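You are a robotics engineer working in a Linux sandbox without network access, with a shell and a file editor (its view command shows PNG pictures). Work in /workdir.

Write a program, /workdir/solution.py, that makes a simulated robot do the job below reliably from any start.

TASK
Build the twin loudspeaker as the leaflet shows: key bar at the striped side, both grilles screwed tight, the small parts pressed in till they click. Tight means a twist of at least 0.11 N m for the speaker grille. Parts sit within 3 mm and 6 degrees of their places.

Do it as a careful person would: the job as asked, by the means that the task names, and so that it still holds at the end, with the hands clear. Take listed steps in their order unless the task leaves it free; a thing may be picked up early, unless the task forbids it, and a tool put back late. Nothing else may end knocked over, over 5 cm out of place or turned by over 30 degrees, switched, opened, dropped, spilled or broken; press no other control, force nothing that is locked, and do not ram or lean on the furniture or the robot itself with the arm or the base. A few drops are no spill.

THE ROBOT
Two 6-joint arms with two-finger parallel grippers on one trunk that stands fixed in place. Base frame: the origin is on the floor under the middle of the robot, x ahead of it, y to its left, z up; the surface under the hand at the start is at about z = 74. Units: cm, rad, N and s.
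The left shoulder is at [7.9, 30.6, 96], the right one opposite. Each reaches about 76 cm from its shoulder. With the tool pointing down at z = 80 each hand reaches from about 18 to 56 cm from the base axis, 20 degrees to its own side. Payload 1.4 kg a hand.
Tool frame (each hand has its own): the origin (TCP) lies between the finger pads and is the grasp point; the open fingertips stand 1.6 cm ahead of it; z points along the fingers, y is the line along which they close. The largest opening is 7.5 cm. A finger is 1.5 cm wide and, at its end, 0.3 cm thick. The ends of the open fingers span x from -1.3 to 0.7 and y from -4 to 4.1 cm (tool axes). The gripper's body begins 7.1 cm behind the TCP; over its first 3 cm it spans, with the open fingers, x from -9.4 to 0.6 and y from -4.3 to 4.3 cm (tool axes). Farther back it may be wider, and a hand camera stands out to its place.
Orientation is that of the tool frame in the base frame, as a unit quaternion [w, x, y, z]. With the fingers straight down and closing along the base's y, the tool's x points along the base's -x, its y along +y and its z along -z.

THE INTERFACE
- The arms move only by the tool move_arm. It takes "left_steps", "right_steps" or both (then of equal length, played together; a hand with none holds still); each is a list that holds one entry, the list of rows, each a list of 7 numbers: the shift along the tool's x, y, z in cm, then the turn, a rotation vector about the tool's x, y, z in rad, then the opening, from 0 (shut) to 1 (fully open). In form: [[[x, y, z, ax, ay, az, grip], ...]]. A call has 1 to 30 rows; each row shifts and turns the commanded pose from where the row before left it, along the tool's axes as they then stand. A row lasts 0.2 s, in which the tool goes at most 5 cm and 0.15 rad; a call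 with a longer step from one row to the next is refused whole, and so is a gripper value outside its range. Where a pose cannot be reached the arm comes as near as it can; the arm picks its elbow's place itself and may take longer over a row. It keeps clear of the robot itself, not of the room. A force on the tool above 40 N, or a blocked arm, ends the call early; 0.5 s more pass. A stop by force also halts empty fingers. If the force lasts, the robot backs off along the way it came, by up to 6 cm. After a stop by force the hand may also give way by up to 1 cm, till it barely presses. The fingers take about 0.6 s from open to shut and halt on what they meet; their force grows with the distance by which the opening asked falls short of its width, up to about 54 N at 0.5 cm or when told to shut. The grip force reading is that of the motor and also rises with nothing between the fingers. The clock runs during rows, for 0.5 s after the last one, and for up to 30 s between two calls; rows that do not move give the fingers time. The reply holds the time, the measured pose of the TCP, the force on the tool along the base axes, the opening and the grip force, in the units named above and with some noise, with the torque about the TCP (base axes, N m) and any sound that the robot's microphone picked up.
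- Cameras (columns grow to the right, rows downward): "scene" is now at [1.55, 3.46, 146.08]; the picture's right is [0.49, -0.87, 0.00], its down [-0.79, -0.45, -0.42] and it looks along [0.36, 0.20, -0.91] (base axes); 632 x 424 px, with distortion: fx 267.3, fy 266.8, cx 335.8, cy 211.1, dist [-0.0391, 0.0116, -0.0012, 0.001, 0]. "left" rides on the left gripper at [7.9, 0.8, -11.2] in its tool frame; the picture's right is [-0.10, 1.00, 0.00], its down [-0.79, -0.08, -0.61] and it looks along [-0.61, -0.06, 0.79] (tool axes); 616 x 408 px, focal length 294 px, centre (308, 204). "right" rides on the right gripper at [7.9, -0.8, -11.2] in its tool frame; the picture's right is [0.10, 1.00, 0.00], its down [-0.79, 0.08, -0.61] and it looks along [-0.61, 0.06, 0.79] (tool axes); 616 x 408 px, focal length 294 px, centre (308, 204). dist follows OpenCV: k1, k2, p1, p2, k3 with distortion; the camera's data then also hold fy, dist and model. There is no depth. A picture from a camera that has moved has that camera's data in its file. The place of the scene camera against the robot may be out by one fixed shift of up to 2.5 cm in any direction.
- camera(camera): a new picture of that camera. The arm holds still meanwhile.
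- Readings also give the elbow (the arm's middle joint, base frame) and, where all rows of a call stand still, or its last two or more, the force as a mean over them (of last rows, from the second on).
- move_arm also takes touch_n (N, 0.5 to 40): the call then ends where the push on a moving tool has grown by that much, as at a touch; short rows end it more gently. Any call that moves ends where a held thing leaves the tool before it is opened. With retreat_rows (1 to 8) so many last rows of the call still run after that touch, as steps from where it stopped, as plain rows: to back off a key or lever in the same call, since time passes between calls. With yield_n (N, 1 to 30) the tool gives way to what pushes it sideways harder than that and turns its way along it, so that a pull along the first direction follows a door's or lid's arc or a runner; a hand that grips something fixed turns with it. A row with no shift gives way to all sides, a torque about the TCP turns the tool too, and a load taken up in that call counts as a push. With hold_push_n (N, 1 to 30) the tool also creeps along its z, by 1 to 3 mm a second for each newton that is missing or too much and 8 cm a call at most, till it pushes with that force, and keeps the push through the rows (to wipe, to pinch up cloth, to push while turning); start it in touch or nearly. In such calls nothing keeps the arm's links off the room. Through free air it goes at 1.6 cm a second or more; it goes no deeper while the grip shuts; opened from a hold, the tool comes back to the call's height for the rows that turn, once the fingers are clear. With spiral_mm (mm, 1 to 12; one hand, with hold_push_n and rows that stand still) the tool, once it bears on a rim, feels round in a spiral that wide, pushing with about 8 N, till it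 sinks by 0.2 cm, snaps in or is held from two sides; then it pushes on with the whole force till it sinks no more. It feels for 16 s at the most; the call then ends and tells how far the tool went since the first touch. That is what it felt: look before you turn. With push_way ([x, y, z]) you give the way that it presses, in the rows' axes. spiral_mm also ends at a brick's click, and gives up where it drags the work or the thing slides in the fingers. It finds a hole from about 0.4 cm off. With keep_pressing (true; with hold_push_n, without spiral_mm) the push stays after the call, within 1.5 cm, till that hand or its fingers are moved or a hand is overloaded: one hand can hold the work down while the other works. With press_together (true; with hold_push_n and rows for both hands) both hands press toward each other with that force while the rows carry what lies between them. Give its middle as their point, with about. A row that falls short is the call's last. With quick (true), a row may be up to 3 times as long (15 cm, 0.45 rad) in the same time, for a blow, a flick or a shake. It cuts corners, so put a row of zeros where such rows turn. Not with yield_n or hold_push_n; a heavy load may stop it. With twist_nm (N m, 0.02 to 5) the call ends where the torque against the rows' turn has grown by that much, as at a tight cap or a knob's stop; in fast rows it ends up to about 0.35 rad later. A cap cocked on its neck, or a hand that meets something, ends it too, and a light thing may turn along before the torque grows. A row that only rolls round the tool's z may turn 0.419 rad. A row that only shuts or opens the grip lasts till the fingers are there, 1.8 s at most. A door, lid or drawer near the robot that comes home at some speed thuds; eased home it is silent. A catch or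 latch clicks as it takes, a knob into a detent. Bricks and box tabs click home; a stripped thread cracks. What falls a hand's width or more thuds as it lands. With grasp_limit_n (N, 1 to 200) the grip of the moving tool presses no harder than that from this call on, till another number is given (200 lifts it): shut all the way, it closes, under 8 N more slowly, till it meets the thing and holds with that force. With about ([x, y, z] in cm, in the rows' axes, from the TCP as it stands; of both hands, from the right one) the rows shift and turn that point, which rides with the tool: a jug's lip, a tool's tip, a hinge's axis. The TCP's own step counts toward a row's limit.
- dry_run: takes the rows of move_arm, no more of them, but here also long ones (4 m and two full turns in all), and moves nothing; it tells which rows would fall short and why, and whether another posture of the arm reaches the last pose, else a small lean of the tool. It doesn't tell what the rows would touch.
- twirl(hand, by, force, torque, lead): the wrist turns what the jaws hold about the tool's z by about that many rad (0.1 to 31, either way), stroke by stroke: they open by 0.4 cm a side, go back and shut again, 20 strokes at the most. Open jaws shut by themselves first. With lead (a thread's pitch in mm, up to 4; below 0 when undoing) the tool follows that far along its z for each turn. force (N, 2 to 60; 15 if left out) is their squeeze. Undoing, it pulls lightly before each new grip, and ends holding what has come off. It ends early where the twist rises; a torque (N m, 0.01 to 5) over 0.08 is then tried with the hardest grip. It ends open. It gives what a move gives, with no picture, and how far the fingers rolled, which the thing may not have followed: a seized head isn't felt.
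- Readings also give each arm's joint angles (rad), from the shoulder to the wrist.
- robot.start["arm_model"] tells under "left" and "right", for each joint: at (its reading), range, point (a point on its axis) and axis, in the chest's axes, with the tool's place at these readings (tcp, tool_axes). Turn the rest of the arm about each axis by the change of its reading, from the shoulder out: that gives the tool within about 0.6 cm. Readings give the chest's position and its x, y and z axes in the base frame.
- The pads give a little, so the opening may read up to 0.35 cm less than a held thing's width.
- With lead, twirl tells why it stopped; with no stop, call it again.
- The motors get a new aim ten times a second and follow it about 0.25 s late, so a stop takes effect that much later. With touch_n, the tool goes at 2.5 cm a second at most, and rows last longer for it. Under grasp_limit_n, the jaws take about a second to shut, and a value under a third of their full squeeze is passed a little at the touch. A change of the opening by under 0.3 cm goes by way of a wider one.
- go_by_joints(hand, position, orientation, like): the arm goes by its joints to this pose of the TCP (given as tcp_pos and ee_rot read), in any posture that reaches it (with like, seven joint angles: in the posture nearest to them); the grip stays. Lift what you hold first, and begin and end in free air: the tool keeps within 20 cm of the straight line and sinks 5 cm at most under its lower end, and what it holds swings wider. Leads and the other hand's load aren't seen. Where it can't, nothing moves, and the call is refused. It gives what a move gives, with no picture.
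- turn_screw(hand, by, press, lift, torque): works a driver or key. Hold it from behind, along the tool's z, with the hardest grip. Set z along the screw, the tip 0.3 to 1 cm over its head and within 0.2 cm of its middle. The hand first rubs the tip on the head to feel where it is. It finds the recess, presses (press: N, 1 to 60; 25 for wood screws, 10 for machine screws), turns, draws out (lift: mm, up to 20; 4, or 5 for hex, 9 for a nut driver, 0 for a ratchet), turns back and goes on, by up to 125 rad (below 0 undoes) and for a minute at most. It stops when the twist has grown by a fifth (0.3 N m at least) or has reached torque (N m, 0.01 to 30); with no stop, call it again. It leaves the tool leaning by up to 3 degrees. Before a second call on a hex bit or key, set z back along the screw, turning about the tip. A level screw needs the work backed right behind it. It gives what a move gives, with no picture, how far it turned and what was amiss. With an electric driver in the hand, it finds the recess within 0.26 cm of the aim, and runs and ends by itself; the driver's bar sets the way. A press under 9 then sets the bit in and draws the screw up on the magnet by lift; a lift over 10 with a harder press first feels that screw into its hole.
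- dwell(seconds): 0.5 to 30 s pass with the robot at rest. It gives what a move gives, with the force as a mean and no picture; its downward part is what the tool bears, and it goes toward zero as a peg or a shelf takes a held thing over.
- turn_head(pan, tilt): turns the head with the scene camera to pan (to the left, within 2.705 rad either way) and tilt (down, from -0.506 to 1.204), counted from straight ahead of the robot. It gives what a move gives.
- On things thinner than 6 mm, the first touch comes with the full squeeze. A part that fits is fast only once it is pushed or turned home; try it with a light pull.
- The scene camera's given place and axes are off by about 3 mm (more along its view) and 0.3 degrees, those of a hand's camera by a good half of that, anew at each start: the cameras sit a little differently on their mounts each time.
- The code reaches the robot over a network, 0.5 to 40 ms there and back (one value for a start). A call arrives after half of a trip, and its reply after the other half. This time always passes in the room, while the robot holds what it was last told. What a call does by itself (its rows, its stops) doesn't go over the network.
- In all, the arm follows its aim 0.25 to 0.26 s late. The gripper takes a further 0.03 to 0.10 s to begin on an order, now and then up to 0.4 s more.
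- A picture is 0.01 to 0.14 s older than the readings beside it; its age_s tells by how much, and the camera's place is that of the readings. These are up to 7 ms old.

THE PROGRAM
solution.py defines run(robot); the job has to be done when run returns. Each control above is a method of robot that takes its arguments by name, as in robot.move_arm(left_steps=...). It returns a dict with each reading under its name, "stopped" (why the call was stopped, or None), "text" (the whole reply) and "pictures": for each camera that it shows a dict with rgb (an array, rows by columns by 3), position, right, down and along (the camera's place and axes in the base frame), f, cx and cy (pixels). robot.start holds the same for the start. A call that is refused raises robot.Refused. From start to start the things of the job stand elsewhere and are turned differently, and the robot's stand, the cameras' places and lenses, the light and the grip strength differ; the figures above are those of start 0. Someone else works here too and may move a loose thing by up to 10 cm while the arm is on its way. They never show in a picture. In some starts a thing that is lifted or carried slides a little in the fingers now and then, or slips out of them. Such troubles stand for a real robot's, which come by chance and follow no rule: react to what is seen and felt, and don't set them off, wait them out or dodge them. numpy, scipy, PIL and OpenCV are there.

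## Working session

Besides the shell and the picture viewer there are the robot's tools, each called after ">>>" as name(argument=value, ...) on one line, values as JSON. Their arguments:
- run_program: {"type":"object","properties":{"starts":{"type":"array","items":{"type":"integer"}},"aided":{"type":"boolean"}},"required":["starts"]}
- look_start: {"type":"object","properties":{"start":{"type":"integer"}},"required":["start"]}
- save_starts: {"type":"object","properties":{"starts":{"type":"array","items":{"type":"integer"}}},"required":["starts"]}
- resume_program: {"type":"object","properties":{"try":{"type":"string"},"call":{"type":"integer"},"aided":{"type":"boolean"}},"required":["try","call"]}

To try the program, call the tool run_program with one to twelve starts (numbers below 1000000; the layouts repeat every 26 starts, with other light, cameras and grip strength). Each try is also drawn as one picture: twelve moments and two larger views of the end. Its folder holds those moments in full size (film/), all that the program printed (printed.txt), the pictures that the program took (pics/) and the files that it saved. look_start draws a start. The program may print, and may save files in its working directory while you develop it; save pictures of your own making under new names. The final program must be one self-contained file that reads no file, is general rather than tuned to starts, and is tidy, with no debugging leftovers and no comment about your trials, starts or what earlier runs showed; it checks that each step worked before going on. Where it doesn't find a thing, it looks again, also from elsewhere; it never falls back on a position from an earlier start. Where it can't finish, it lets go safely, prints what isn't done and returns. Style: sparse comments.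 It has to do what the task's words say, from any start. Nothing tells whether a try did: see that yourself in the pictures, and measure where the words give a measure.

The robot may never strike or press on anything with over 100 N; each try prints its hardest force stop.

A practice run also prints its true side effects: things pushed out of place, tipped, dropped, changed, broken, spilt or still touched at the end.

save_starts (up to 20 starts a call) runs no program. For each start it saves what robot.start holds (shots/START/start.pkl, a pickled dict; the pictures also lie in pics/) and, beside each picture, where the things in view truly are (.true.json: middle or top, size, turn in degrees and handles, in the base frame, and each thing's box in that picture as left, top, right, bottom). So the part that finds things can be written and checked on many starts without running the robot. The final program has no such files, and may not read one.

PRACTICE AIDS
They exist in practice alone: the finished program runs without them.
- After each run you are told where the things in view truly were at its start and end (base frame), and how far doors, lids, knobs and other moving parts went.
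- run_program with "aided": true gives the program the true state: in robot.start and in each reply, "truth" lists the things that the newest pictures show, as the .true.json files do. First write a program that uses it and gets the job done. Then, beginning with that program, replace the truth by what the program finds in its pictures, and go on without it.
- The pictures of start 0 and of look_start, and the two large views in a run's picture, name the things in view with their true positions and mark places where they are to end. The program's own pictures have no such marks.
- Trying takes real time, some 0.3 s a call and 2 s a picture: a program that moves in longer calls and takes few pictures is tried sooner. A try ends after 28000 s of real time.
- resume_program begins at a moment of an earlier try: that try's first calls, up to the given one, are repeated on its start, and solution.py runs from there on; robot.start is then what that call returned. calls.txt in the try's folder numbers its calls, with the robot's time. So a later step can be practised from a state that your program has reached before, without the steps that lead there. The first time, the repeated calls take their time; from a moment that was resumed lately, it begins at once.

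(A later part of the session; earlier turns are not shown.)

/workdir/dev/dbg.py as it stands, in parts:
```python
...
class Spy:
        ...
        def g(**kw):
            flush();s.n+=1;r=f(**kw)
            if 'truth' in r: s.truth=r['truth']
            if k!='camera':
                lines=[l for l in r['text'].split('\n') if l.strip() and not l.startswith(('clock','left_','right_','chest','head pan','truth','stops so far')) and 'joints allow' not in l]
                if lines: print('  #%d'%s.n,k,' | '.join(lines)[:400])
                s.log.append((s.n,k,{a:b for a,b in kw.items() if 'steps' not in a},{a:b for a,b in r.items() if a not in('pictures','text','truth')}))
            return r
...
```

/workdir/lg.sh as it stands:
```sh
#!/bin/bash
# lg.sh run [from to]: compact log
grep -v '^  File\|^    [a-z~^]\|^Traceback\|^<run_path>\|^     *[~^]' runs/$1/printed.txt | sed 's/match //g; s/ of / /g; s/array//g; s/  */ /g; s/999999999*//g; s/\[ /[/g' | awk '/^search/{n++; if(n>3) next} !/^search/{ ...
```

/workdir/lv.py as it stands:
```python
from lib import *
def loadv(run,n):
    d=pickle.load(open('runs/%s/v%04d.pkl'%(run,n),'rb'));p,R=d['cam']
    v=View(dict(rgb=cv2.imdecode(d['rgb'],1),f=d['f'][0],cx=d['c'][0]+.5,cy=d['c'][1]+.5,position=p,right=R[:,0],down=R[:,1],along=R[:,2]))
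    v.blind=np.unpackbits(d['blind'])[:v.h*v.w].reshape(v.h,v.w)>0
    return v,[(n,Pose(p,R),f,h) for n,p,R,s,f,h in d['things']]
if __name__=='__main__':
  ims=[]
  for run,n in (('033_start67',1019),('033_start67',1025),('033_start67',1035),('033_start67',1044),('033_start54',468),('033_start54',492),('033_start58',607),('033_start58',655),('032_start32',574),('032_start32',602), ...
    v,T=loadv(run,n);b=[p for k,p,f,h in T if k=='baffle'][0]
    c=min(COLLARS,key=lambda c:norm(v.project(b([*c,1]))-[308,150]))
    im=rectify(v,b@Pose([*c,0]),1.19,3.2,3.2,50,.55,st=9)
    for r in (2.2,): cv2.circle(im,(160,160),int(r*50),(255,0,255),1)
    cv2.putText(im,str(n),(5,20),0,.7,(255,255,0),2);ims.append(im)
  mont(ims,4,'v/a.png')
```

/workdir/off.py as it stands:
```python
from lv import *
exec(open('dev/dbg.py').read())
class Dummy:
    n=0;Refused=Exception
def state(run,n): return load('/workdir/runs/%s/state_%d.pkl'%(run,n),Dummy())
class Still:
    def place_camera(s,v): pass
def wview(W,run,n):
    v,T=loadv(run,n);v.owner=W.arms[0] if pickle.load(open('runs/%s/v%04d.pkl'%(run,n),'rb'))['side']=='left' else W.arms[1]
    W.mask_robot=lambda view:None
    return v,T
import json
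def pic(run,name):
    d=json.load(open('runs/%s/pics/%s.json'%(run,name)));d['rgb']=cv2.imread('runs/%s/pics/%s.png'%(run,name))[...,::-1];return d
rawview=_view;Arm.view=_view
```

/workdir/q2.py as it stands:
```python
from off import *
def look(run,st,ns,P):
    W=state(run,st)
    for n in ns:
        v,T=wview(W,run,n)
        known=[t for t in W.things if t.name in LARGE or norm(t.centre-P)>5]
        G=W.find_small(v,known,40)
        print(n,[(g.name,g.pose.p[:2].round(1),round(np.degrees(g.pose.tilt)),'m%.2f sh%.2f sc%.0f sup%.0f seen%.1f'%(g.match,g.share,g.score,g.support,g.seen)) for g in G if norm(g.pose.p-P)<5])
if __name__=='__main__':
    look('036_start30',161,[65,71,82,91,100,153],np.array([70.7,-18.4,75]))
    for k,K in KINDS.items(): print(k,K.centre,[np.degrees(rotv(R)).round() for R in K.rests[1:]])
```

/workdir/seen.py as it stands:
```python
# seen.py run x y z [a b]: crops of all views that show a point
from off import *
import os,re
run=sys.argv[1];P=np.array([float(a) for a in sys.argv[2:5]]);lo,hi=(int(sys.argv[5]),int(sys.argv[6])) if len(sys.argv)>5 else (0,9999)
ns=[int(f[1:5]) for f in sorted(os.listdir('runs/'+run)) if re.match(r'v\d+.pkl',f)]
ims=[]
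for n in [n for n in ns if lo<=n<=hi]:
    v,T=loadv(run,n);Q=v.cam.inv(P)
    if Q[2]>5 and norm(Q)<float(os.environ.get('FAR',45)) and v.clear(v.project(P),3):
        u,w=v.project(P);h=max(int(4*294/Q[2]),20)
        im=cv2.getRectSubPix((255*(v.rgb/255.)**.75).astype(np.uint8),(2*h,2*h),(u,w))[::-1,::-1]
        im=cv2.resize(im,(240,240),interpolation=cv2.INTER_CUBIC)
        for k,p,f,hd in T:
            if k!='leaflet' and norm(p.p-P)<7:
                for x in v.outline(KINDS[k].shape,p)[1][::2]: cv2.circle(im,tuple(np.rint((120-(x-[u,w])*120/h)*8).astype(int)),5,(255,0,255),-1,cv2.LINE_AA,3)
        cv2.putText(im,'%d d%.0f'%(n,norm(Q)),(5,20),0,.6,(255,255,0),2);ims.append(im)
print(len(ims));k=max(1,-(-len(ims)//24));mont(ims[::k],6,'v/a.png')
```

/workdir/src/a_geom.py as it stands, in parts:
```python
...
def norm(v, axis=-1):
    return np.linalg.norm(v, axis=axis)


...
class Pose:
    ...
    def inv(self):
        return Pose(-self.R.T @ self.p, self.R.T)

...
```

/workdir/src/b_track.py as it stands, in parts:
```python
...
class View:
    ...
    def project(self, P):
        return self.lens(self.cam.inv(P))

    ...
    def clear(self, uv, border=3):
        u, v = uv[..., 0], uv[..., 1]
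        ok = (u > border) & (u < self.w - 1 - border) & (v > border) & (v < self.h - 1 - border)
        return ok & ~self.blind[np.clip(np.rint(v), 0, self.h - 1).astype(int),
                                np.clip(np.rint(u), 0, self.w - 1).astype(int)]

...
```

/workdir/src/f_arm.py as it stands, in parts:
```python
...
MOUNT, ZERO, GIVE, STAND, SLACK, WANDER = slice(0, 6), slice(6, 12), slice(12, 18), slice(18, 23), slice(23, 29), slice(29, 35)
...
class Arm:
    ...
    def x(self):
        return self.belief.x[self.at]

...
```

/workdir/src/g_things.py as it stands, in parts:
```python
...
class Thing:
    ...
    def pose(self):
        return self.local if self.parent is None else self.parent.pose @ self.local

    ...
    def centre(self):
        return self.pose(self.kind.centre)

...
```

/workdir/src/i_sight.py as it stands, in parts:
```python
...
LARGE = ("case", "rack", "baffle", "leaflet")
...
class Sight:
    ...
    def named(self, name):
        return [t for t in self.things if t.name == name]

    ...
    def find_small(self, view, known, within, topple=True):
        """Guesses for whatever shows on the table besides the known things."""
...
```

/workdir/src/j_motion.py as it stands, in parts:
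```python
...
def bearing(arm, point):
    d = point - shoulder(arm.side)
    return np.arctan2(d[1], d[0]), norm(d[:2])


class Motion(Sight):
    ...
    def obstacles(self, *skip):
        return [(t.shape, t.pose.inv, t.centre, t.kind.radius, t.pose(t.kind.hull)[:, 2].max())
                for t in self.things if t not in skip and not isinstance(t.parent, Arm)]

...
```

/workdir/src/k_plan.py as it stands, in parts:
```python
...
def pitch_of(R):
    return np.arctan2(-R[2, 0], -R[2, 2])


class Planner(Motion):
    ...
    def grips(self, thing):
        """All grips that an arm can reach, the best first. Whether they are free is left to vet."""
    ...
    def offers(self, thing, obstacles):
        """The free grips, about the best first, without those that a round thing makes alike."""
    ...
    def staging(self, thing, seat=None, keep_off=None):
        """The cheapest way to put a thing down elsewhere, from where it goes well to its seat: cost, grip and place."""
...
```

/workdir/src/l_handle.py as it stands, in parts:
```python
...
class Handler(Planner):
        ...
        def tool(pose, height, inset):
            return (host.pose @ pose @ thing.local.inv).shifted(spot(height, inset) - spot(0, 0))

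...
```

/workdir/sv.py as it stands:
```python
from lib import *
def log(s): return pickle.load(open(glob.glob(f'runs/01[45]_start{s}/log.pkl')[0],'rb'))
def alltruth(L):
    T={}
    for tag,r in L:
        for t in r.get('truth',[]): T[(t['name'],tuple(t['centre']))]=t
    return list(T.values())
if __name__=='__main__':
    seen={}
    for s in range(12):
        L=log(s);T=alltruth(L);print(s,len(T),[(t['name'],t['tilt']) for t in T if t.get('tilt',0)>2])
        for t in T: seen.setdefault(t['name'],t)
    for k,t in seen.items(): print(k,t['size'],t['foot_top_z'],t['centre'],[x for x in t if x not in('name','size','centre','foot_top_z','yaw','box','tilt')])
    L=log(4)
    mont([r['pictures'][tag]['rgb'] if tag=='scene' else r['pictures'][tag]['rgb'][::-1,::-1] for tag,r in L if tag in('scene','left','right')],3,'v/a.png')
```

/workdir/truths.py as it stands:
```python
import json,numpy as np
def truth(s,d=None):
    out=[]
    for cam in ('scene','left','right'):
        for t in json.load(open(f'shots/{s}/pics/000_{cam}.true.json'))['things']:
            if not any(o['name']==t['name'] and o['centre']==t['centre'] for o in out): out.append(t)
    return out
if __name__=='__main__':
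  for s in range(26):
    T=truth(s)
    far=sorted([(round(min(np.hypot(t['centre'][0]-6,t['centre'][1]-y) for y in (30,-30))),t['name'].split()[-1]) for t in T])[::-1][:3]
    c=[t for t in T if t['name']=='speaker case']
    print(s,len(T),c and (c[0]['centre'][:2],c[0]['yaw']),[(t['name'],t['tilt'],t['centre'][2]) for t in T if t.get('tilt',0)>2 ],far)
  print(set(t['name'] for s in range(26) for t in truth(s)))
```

View /workdir/v/a.png

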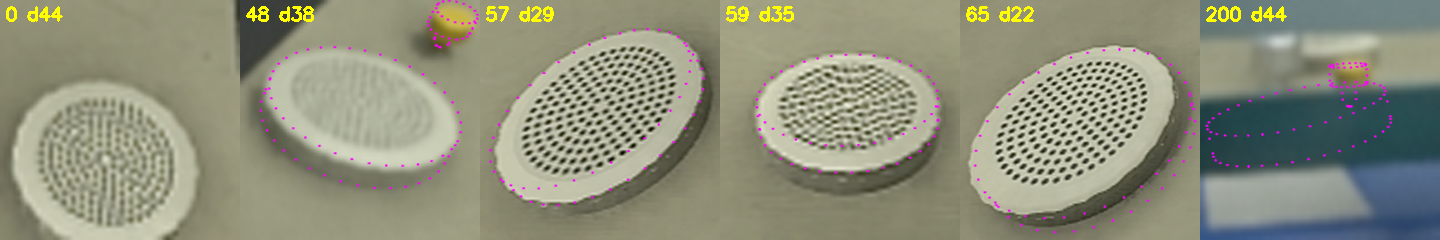

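```bash
cd /workdir && python - <<'EOF'
from truths import *
for s in range(26):
    for t in truth(s):
        if any(k in t for k in ('tilt','lean','up')) and t.get('tilt',0)>2: print(s,t)
print([t for t in truth(4) if 'yellow' in t['name']])
EOF
python seen.py 036_start30 46.3 -12.6 74.8 0 230; cp v/a.png v/b.png; W=190 ./lg.sh 036_start30 | awk '/state amplifier/{p=1} p{print; n++} n>12{exit}'; W=190 ./lg.sh 036_start35 | awk '/state amplifier/{p=1} p{print; n++} n>16{exit}'
```

```text
5 {'name': 'tweeter', 'centre': [58.0, -20.7, 75.1], 'size': [2.7, 2.7, 2.2], 'yaw': 160.0, 'tilt': 3, 'foot_top_z': [74.0, 76.3]}
9 {'name': 'radio module', 'centre': [46.5, -11.0, 74.9], 'size': [1.8, 2.6, 1.4], 'yaw': -66.0, 'tilt': 38, 'foot_top_z': [73.5, 76.2], 'box': [408, 204, 418, 216]}
[]
14
== state amplifier after call 389 real 777 s, cpu 194
shift radio at 73.6, -4.7 right pitch 56 [44. 4. 74.] tilt 0
 grip miss [0.21 -0.2 -0.16] width 2.11 2.24 20.6 405
 held 0.41 96 8 [1.53 0.01 2.31] [-1.11 1.55 89.5 ] 410
 set down [5.42 2.06 4.68] [-0.33 -0.13 -0.91]
Looking for the radio again.
 425
search ['radio'] [45. 6. 74.8] 5.39
fit radio at 44.7, 4.1 right pitch 26 cost 1.0 short 0.0
 grip miss [0.77 0.21 0.6 ] width 2.11 2.24 21.2 440
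 hosts [0.80 231, 0.49 156] [4, 1] held 0.80 124 0 [-0.01 0. 2.56] [0.42 0.86 -82.5 ] 444
 hosts [0.80 227, 0.48 140] [2, 0] held 0.85 124 0 [-0.01 0. 2.56] [0. -0.07 -82.95] 447
 aligned [0.44 -0.21 7.44] [-0.05 -0.11 -0.03] 447
== state amplifier after call 236 real 421 s, cpu 77
fit radio at 46.6, -11.2 left pitch 18 cost 2.8 short 0.0
 grip miss [-0.5 -0.03 -0.09] width 1.4 2.24 22.7 253
Looking for the radio again.
 254
search ['radio'] [75. -36. 74.8] 5.08
search ['radio'] [57. 15. 74.8] 4.63
search ['radio'] [45. -12. 74.8] 4.33
   (+25 searches)
shift radio at 46.5, -11.5 right pitch 33 [32.3 -8.51 74.39] tilt 40
 grip miss [-0.25 -0.67 -0.44] width 1.73 1.6 20.0 408
 held 0.84 98 3 [-0.84 -0.01 1.71] [14.78 -51.98 -140.64] 412
 set down [-1.32 -0.13 -1.3 ] [-0.09 0.39 0.08]
fit radio at 31.9, -8.0 left pitch 26 cost 1.7 short 0.0
 grip miss [0.58 -0.08 -0.58] width 1.58 1.6 22.9 431
 hosts [0.78 561, 0.36 198] [4, 3] held 0.72 112 1 [-0.14 -0.01 2.5 ] [-0.56 1.36 -164.78] 435
 hosts [0.75 482, 0.30 192] [2, 0] held 0.74 113 0 [-0.13 -0.01 2.5 ] [0.1 0.37 -165.04] 440
```

View /workdir/v/b.png

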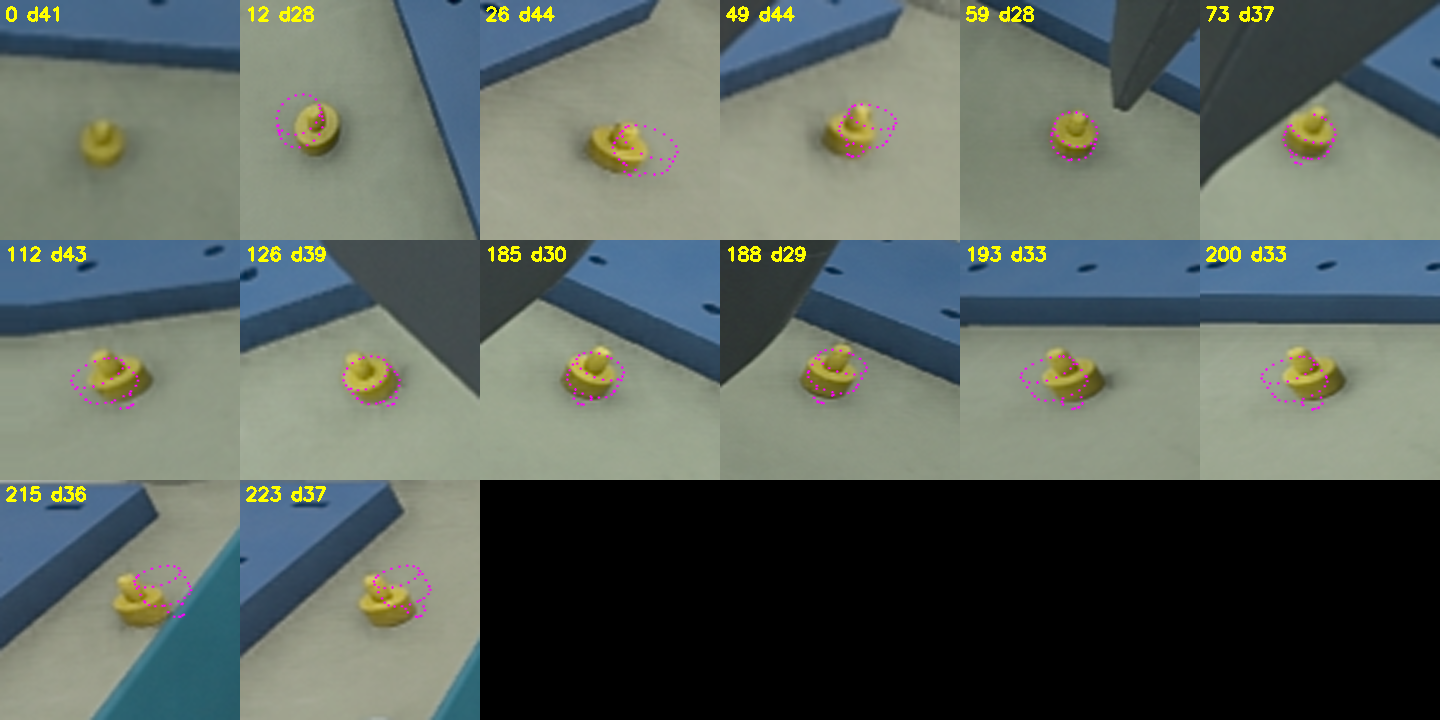

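```bash
cd /workdir && FAR=34 python seen.py 036_start35 46.5 -11 74.9 40 410; python - <<'EOF' | sed 's/array//g'
from q2 import *
import os,re
run='036_start35';P=np.array([46.5,-11,74.9])
ns=[int(f[1:5]) for f in sorted(os.listdir('runs/'+run)) if re.match(r'v\d+.pkl',f)]
W=state(run,236)
for n in ns:
    if not 40<n<410: continue
    v,T=wview(W,run,n)
    if not(norm(P-v.cam.p)<30 and v.cam.inv(P)[2]>5 and v.clear(v.project(P),10)): continue
    known=[t for t in W.things if t.name in LARGE or norm(t.centre-P)>4]
    G=W.find_small(v,known,40)
    print(n,[(g.name,g.pose.p[:2].round(1),g.pose.R[:,2].round(2),g.pose.R[:,1].round(1),'m%.2f sh%.2f sc%.0f sup%.0f seen%.1f'%(g.match,g.share,g.score,g.support,g.seen)) for g in G if norm(g.pose.p-P)<4])
EOF
```

```text
24
61 [('radio', ([ 47.1, -11.1]), ([-0.61, -0.23,  0.76]), ([0.7, 0.3, 0.7]), 'm0.88 sh0.55 sc516 sup105 seen0.8')]
63 [('radio', ([ 47.1, -11. ]), ([-0.57, -0.25,  0.78]), ([0.7, 0.3, 0.6]), 'm0.81 sh0.58 sc240 sup101 seen0.6')]
65 [('radio', ([ 47.1, -11. ]), ([-0.58, -0.24,  0.78]), ([0.7, 0.3, 0.6]), 'm0.85 sh0.62 sc754 sup97 seen1.0')]
239 [('radio', ([ 47.1, -11. ]), ([-0.57, -0.22,  0.79]), ([0.7, 0.3, 0.6]), 'm0.69 sh0.55 sc501 sup90 seen0.6')]
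252 [('radio', ([ 46.7, -11.3]), ([-0.88, -0.36, -0.31]), ([-0.3, -0.1,  1. ]), 'm0.37 sh0.49 sc518 sup43 seen0.8')]
265 [('radio', ([ 47.7, -10.9]), ([-0.  ,  0.04, -1.  ]), ([0.9, 0.4, 0. ]), 'm0.61 sh0.37 sc64 sup22 seen0.3'), ('rivet', ([ 46.5, -12.6]), ([ 1.  ,  0.  , -0.01]), ([ 0., -0.,  1.]), 'm0.54 sh0.71 sc46 sup16 seen0.3')]
267 [('radio', ([ 47.6, -10.9]), ([ 0.1 ,  0.06, -0.99]), ([0.9, 0.4, 0.1]), 'm0.62 sh0.34 sc81 sup27 seen0.3')]
269 [('radio', ([ 47.3, -11.2]), ([-0.91, -0.3 , -0.28]), ([-0.3, -0.1,  1. ]), 'm0.53 sh0.51 sc458 sup26 seen1.0')]
271 [('radio', ([ 47.3, -11.2]), ([-0.89, -0.36, -0.29]), ([-0.3, -0.1,  1. ]), 'm0.46 sh0.15 sc134 sup22 seen1.0')]
273 []
336 [('radio', ([ 47.6, -10.9]), ([ 0.08,  0.09, -0.99]), ([-0.9, -0.4, -0.1]), 'm0.63 sh0.37 sc82 sup26 seen0.4')]
338 [('radio', ([ 47.2, -11.3]), ([-0.91, -0.31, -0.26]), ([-0.3, -0.1,  1. ]), 'm0.55 sh0.56 sc510 sup27 seen1.0')]
340 [('radio', ([ 47.2, -11.2]), ([-0.91, -0.33, -0.26]), ([-0.2, -0.1,  1. ]), 'm0.47 sh0.19 sc165 sup22 seen1.0')]
342 []
370 [('radio', ([ 47.7, -10.9]), ([ 0.09,  0.09, -0.99]), ([0.9, 0.4, 0.1]), 'm0.63 sh0.47 sc90 sup26 seen0.3'), ('rivet', ([ 47.7, -13.1]), ([-0.28,  0.92,  0.29]), ([ 0.1, -0.3,  1. ]), 'm0.58 sh0.88 sc52 sup22 seen0.3')]
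372 [('radio', ([ 47.2, -11.2]), ([-0.91, -0.3 , -0.29]), ([-0.3, -0.1,  1. ]), 'm0.53 sh0.51 sc459 sup26 seen1.0')]
374 [('radio', ([ 47.2, -11.2]), ([-0.91, -0.33, -0.26]), ([-0.2, -0.1,  1. ]), 'm0.53 sh0.18 sc160 sup25 seen1.0')]
376 []
402 []
407 [('rivet', ([ 46.1, -12.4]), ([ 0.93, -0.2 ,  0.3 ]), ([-0.3,  0.1,  1. ]), 'm0.43 sh0.39 sc70 sup20 seen0.3')]
```

View /workdir/v/a.png

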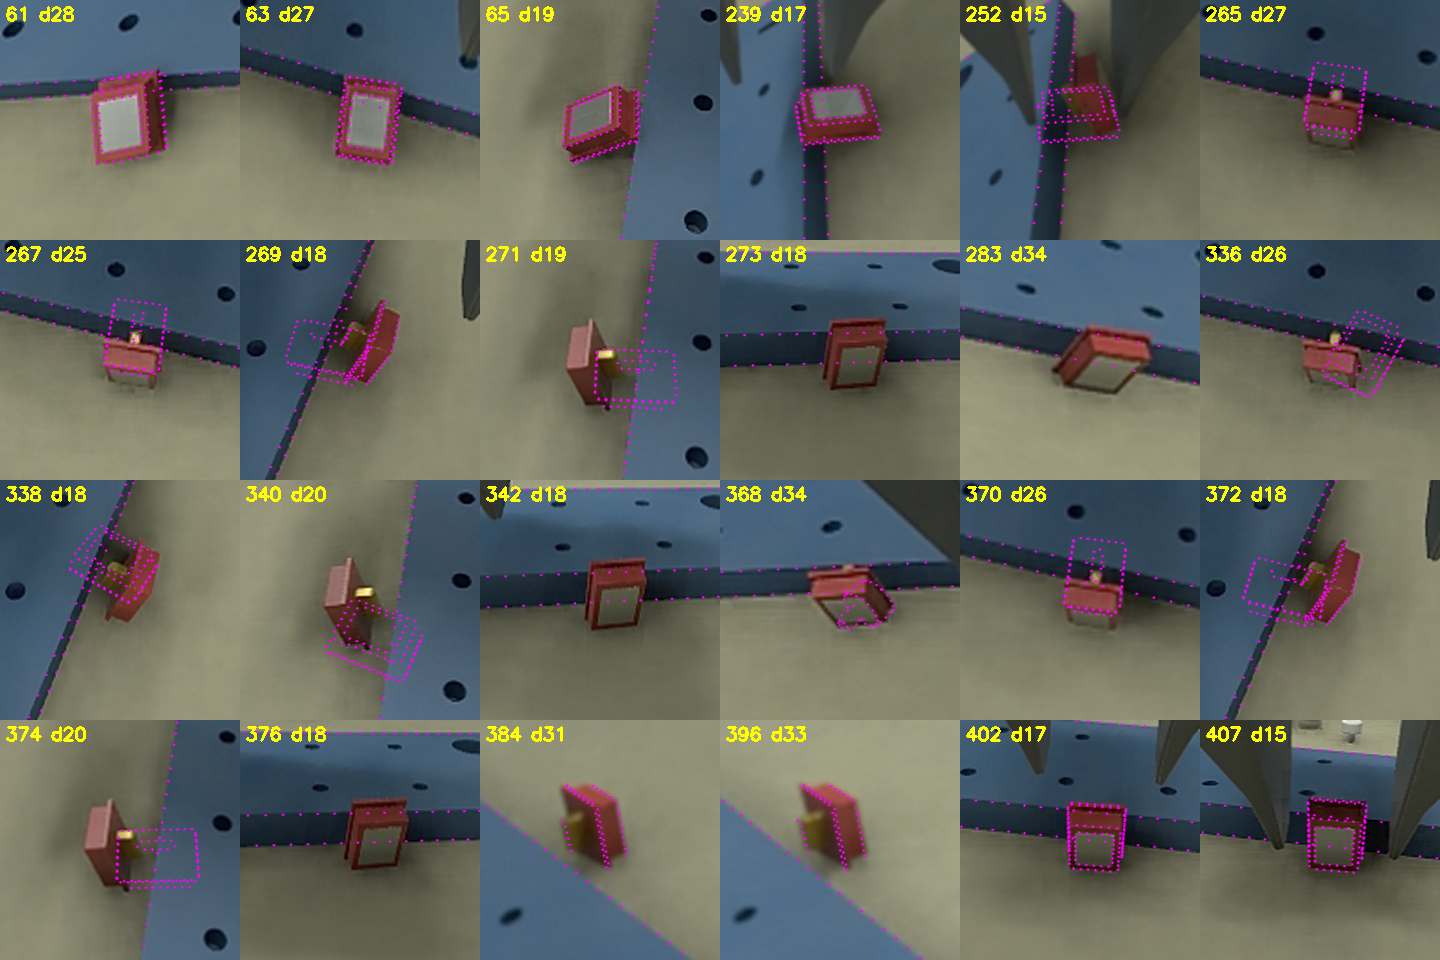

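```bash
cd /workdir && cat p1.py; python - <<'EOF'
from off import *
for run,n in (('036_start35',702),('036_start39',1145)):
    W=state(run,n)
    for t in W.named('driver'):
        if t.fitted or t.parent is not None or t.centre[0]<70: continue
        print(t,[bearing(a,t.centre) for a in W.arms])
        G=W.grips(t);print(len(G),[(g.arm.side,round(g.cost,1),round(np.degrees(pitch_of(t.pose.R@g.tool.R)))) for g in G[:10]])
        O=list(W.offers(t,W.obstacles(t)));print(len(O),[(g.arm.side,round(g.cost,1),round(np.degrees(pitch_of(t.pose.R@g.tool.R)))) for g in O[:10]])
        print(W.staging(t,W.plan[11]))
        print([(u,) for u in W.things if norm(u.centre-t.centre)<25])
        a=W.arms[1];print(np.degrees(a.x[ZERO]),a.x[STAND])
EOF
```

```text
from sv import *
from col2 import NAME
from truths import truth
import re
class Fake:
    n=0
    def __init__(s,L):
        s.start=L[0][1]
        for _,r in L: r.setdefault('text','')
def world(s):
    L=log(s if s<12 else 0);W=Job(Fake(L));r=[r for tag,r in L if tag=='scene'][2]
    for a in W.arms: a.note(L[2][1])
    v=W.head.view(r['pictures']['scene']);W.find_table(v)
    if s<12:
        W.find_leaflet(v);W.find_large(v)
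        for g in W.find_small(v,W.things,200,False): W.note_down(v,g.name,g.pose,.3)
    else:
        for t in truth(s):
            n=NAME.get(t['name']) or {'volume knob':'knob'}.get(t['name'],'rack')
            W.add(n,flat(*t['centre'][:2],np.radians(t['yaw'])),.1)
    return W
def pick(W,t,g): W._t=t;g.arm.held=t;g.arm.hold=g;g.arm._g=g;print('      askew %.0f back %.1f open %.1f cost %.1f'%(np.degrees(norm(rotv(g.askew.R))),norm((g.point-t.kind.grips[0][0])[:2]),g.opening,g.cost)) if g.strain>2.5 else 0
def set_down(W,a,p): W._t.local=p.pose;a.held=None
Job.make_fast=lambda *a:None
def insert(W,a,p,seat):
    t=W._t;t.parent=seat.host;t.local=t.home=seat.host.pose.inv@p.pose;a.held=None
    print('     %.1fs'%(time.time()-T[0])) if time.time()-T[0]>3 else 0;T[0]=time.time()
Job.pick,Job.set_down,Job.insert=pick,set_down,insert
import lib
Job.fit.__globals__['say']=lambda *a,**k: print(*a) if a[0]!='fit' or float(a[-1].split()[1])>3 else 0
T=[0]
if __name__=='__main__':
  np.set_printoptions(precision=1,suppress=True)
  for s in map(int,sys.argv[1:]):
    W=world(s);print('=====',s,W.named('case'),np.degrees(W.named('case')[0].pose.yaw).round());T[0]=time.time()
    W.plan=W.seats()
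    try: W.bring_case()
    except Trouble as e: print('TROUBLE',e);continue
    T[0]=time.time()
    for seat in W.plan:
        if any(not t.fitted for t in W.named(seat.name)) and seat.host:
            try: W.fit(seat)
            except Trouble as e: print('TROUBLE',seat.name,e)
driver at 77.2, -8.8 [(np.float64(-0.4989406873941463), np.float64(81.06602298002215)), (np.float64(0.28959061255743374), np.float64(74.27604930024353))]
14 [('right', np.float64(4.6), 65), ('right', np.float64(5.0), 65), ('right', np.float64(5.4), 65), ('right', np.float64(5.4), 65), ('right', np.float64(5.8), 65), ('right', np.float64(5.8), 65), ('right', np.float64(6.2), 65), ('right', np.float64(6.2), 65), ('right', np.float64(6.5), 65), ('right', np.float64(6.5), 65)]
0 []
(inf, None, None)
[(white at 63.1, -5.9,), (driver at 77.2, -8.8,), (tweeter at 65.8, -1.5,)]
[ 0.42  0.65 -0.13 -0.46  1.67  2.69] [-0.04 -0.21 -0.04  0.   -0.02]
driver at 78.2, -34.6 [(np.float64(-0.7300495290976952), np.float64(96.85132857019966)), (np.float64(-0.06352693243444445), np.float64(72.31380014086146))]
62 [('right', np.float64(3.6), 65), ('right', np.float64(3.6), 63), ('right', np.float64(3.7), 61), ('right', np.float64(3.8), 60), ('right', np.float64(4.0), 65), ('right', np.float64(4.1), 63), ('right', np.float64(4.1), 61), ('right', np.float64(4.3), 60), ('right', np.float64(4.5), 65), ('right', np.float64(4.5), 63)]
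4 [('right', np.float64(3.7), 61), ('right', np.float64(3.8), 60), ('right', np.float64(5.9), 63), ('right', np.float64(7.1), 58)]
(np.float64(7.627954625601575), <lib.Grip object at 0x7fb6d3dc4dd0>, <lib.Place object at 0x7fb6d3dc0830>)
[(rack at 58.9, -19.6,), (tweeter at 59.6, -42.4,), (driver at 78.2, -34.6,)]
[-0.09  0.34  0.68 -1.97 -2.13  1.98] [-0.61 -0.35  0.2  -0.   -0.02]
```

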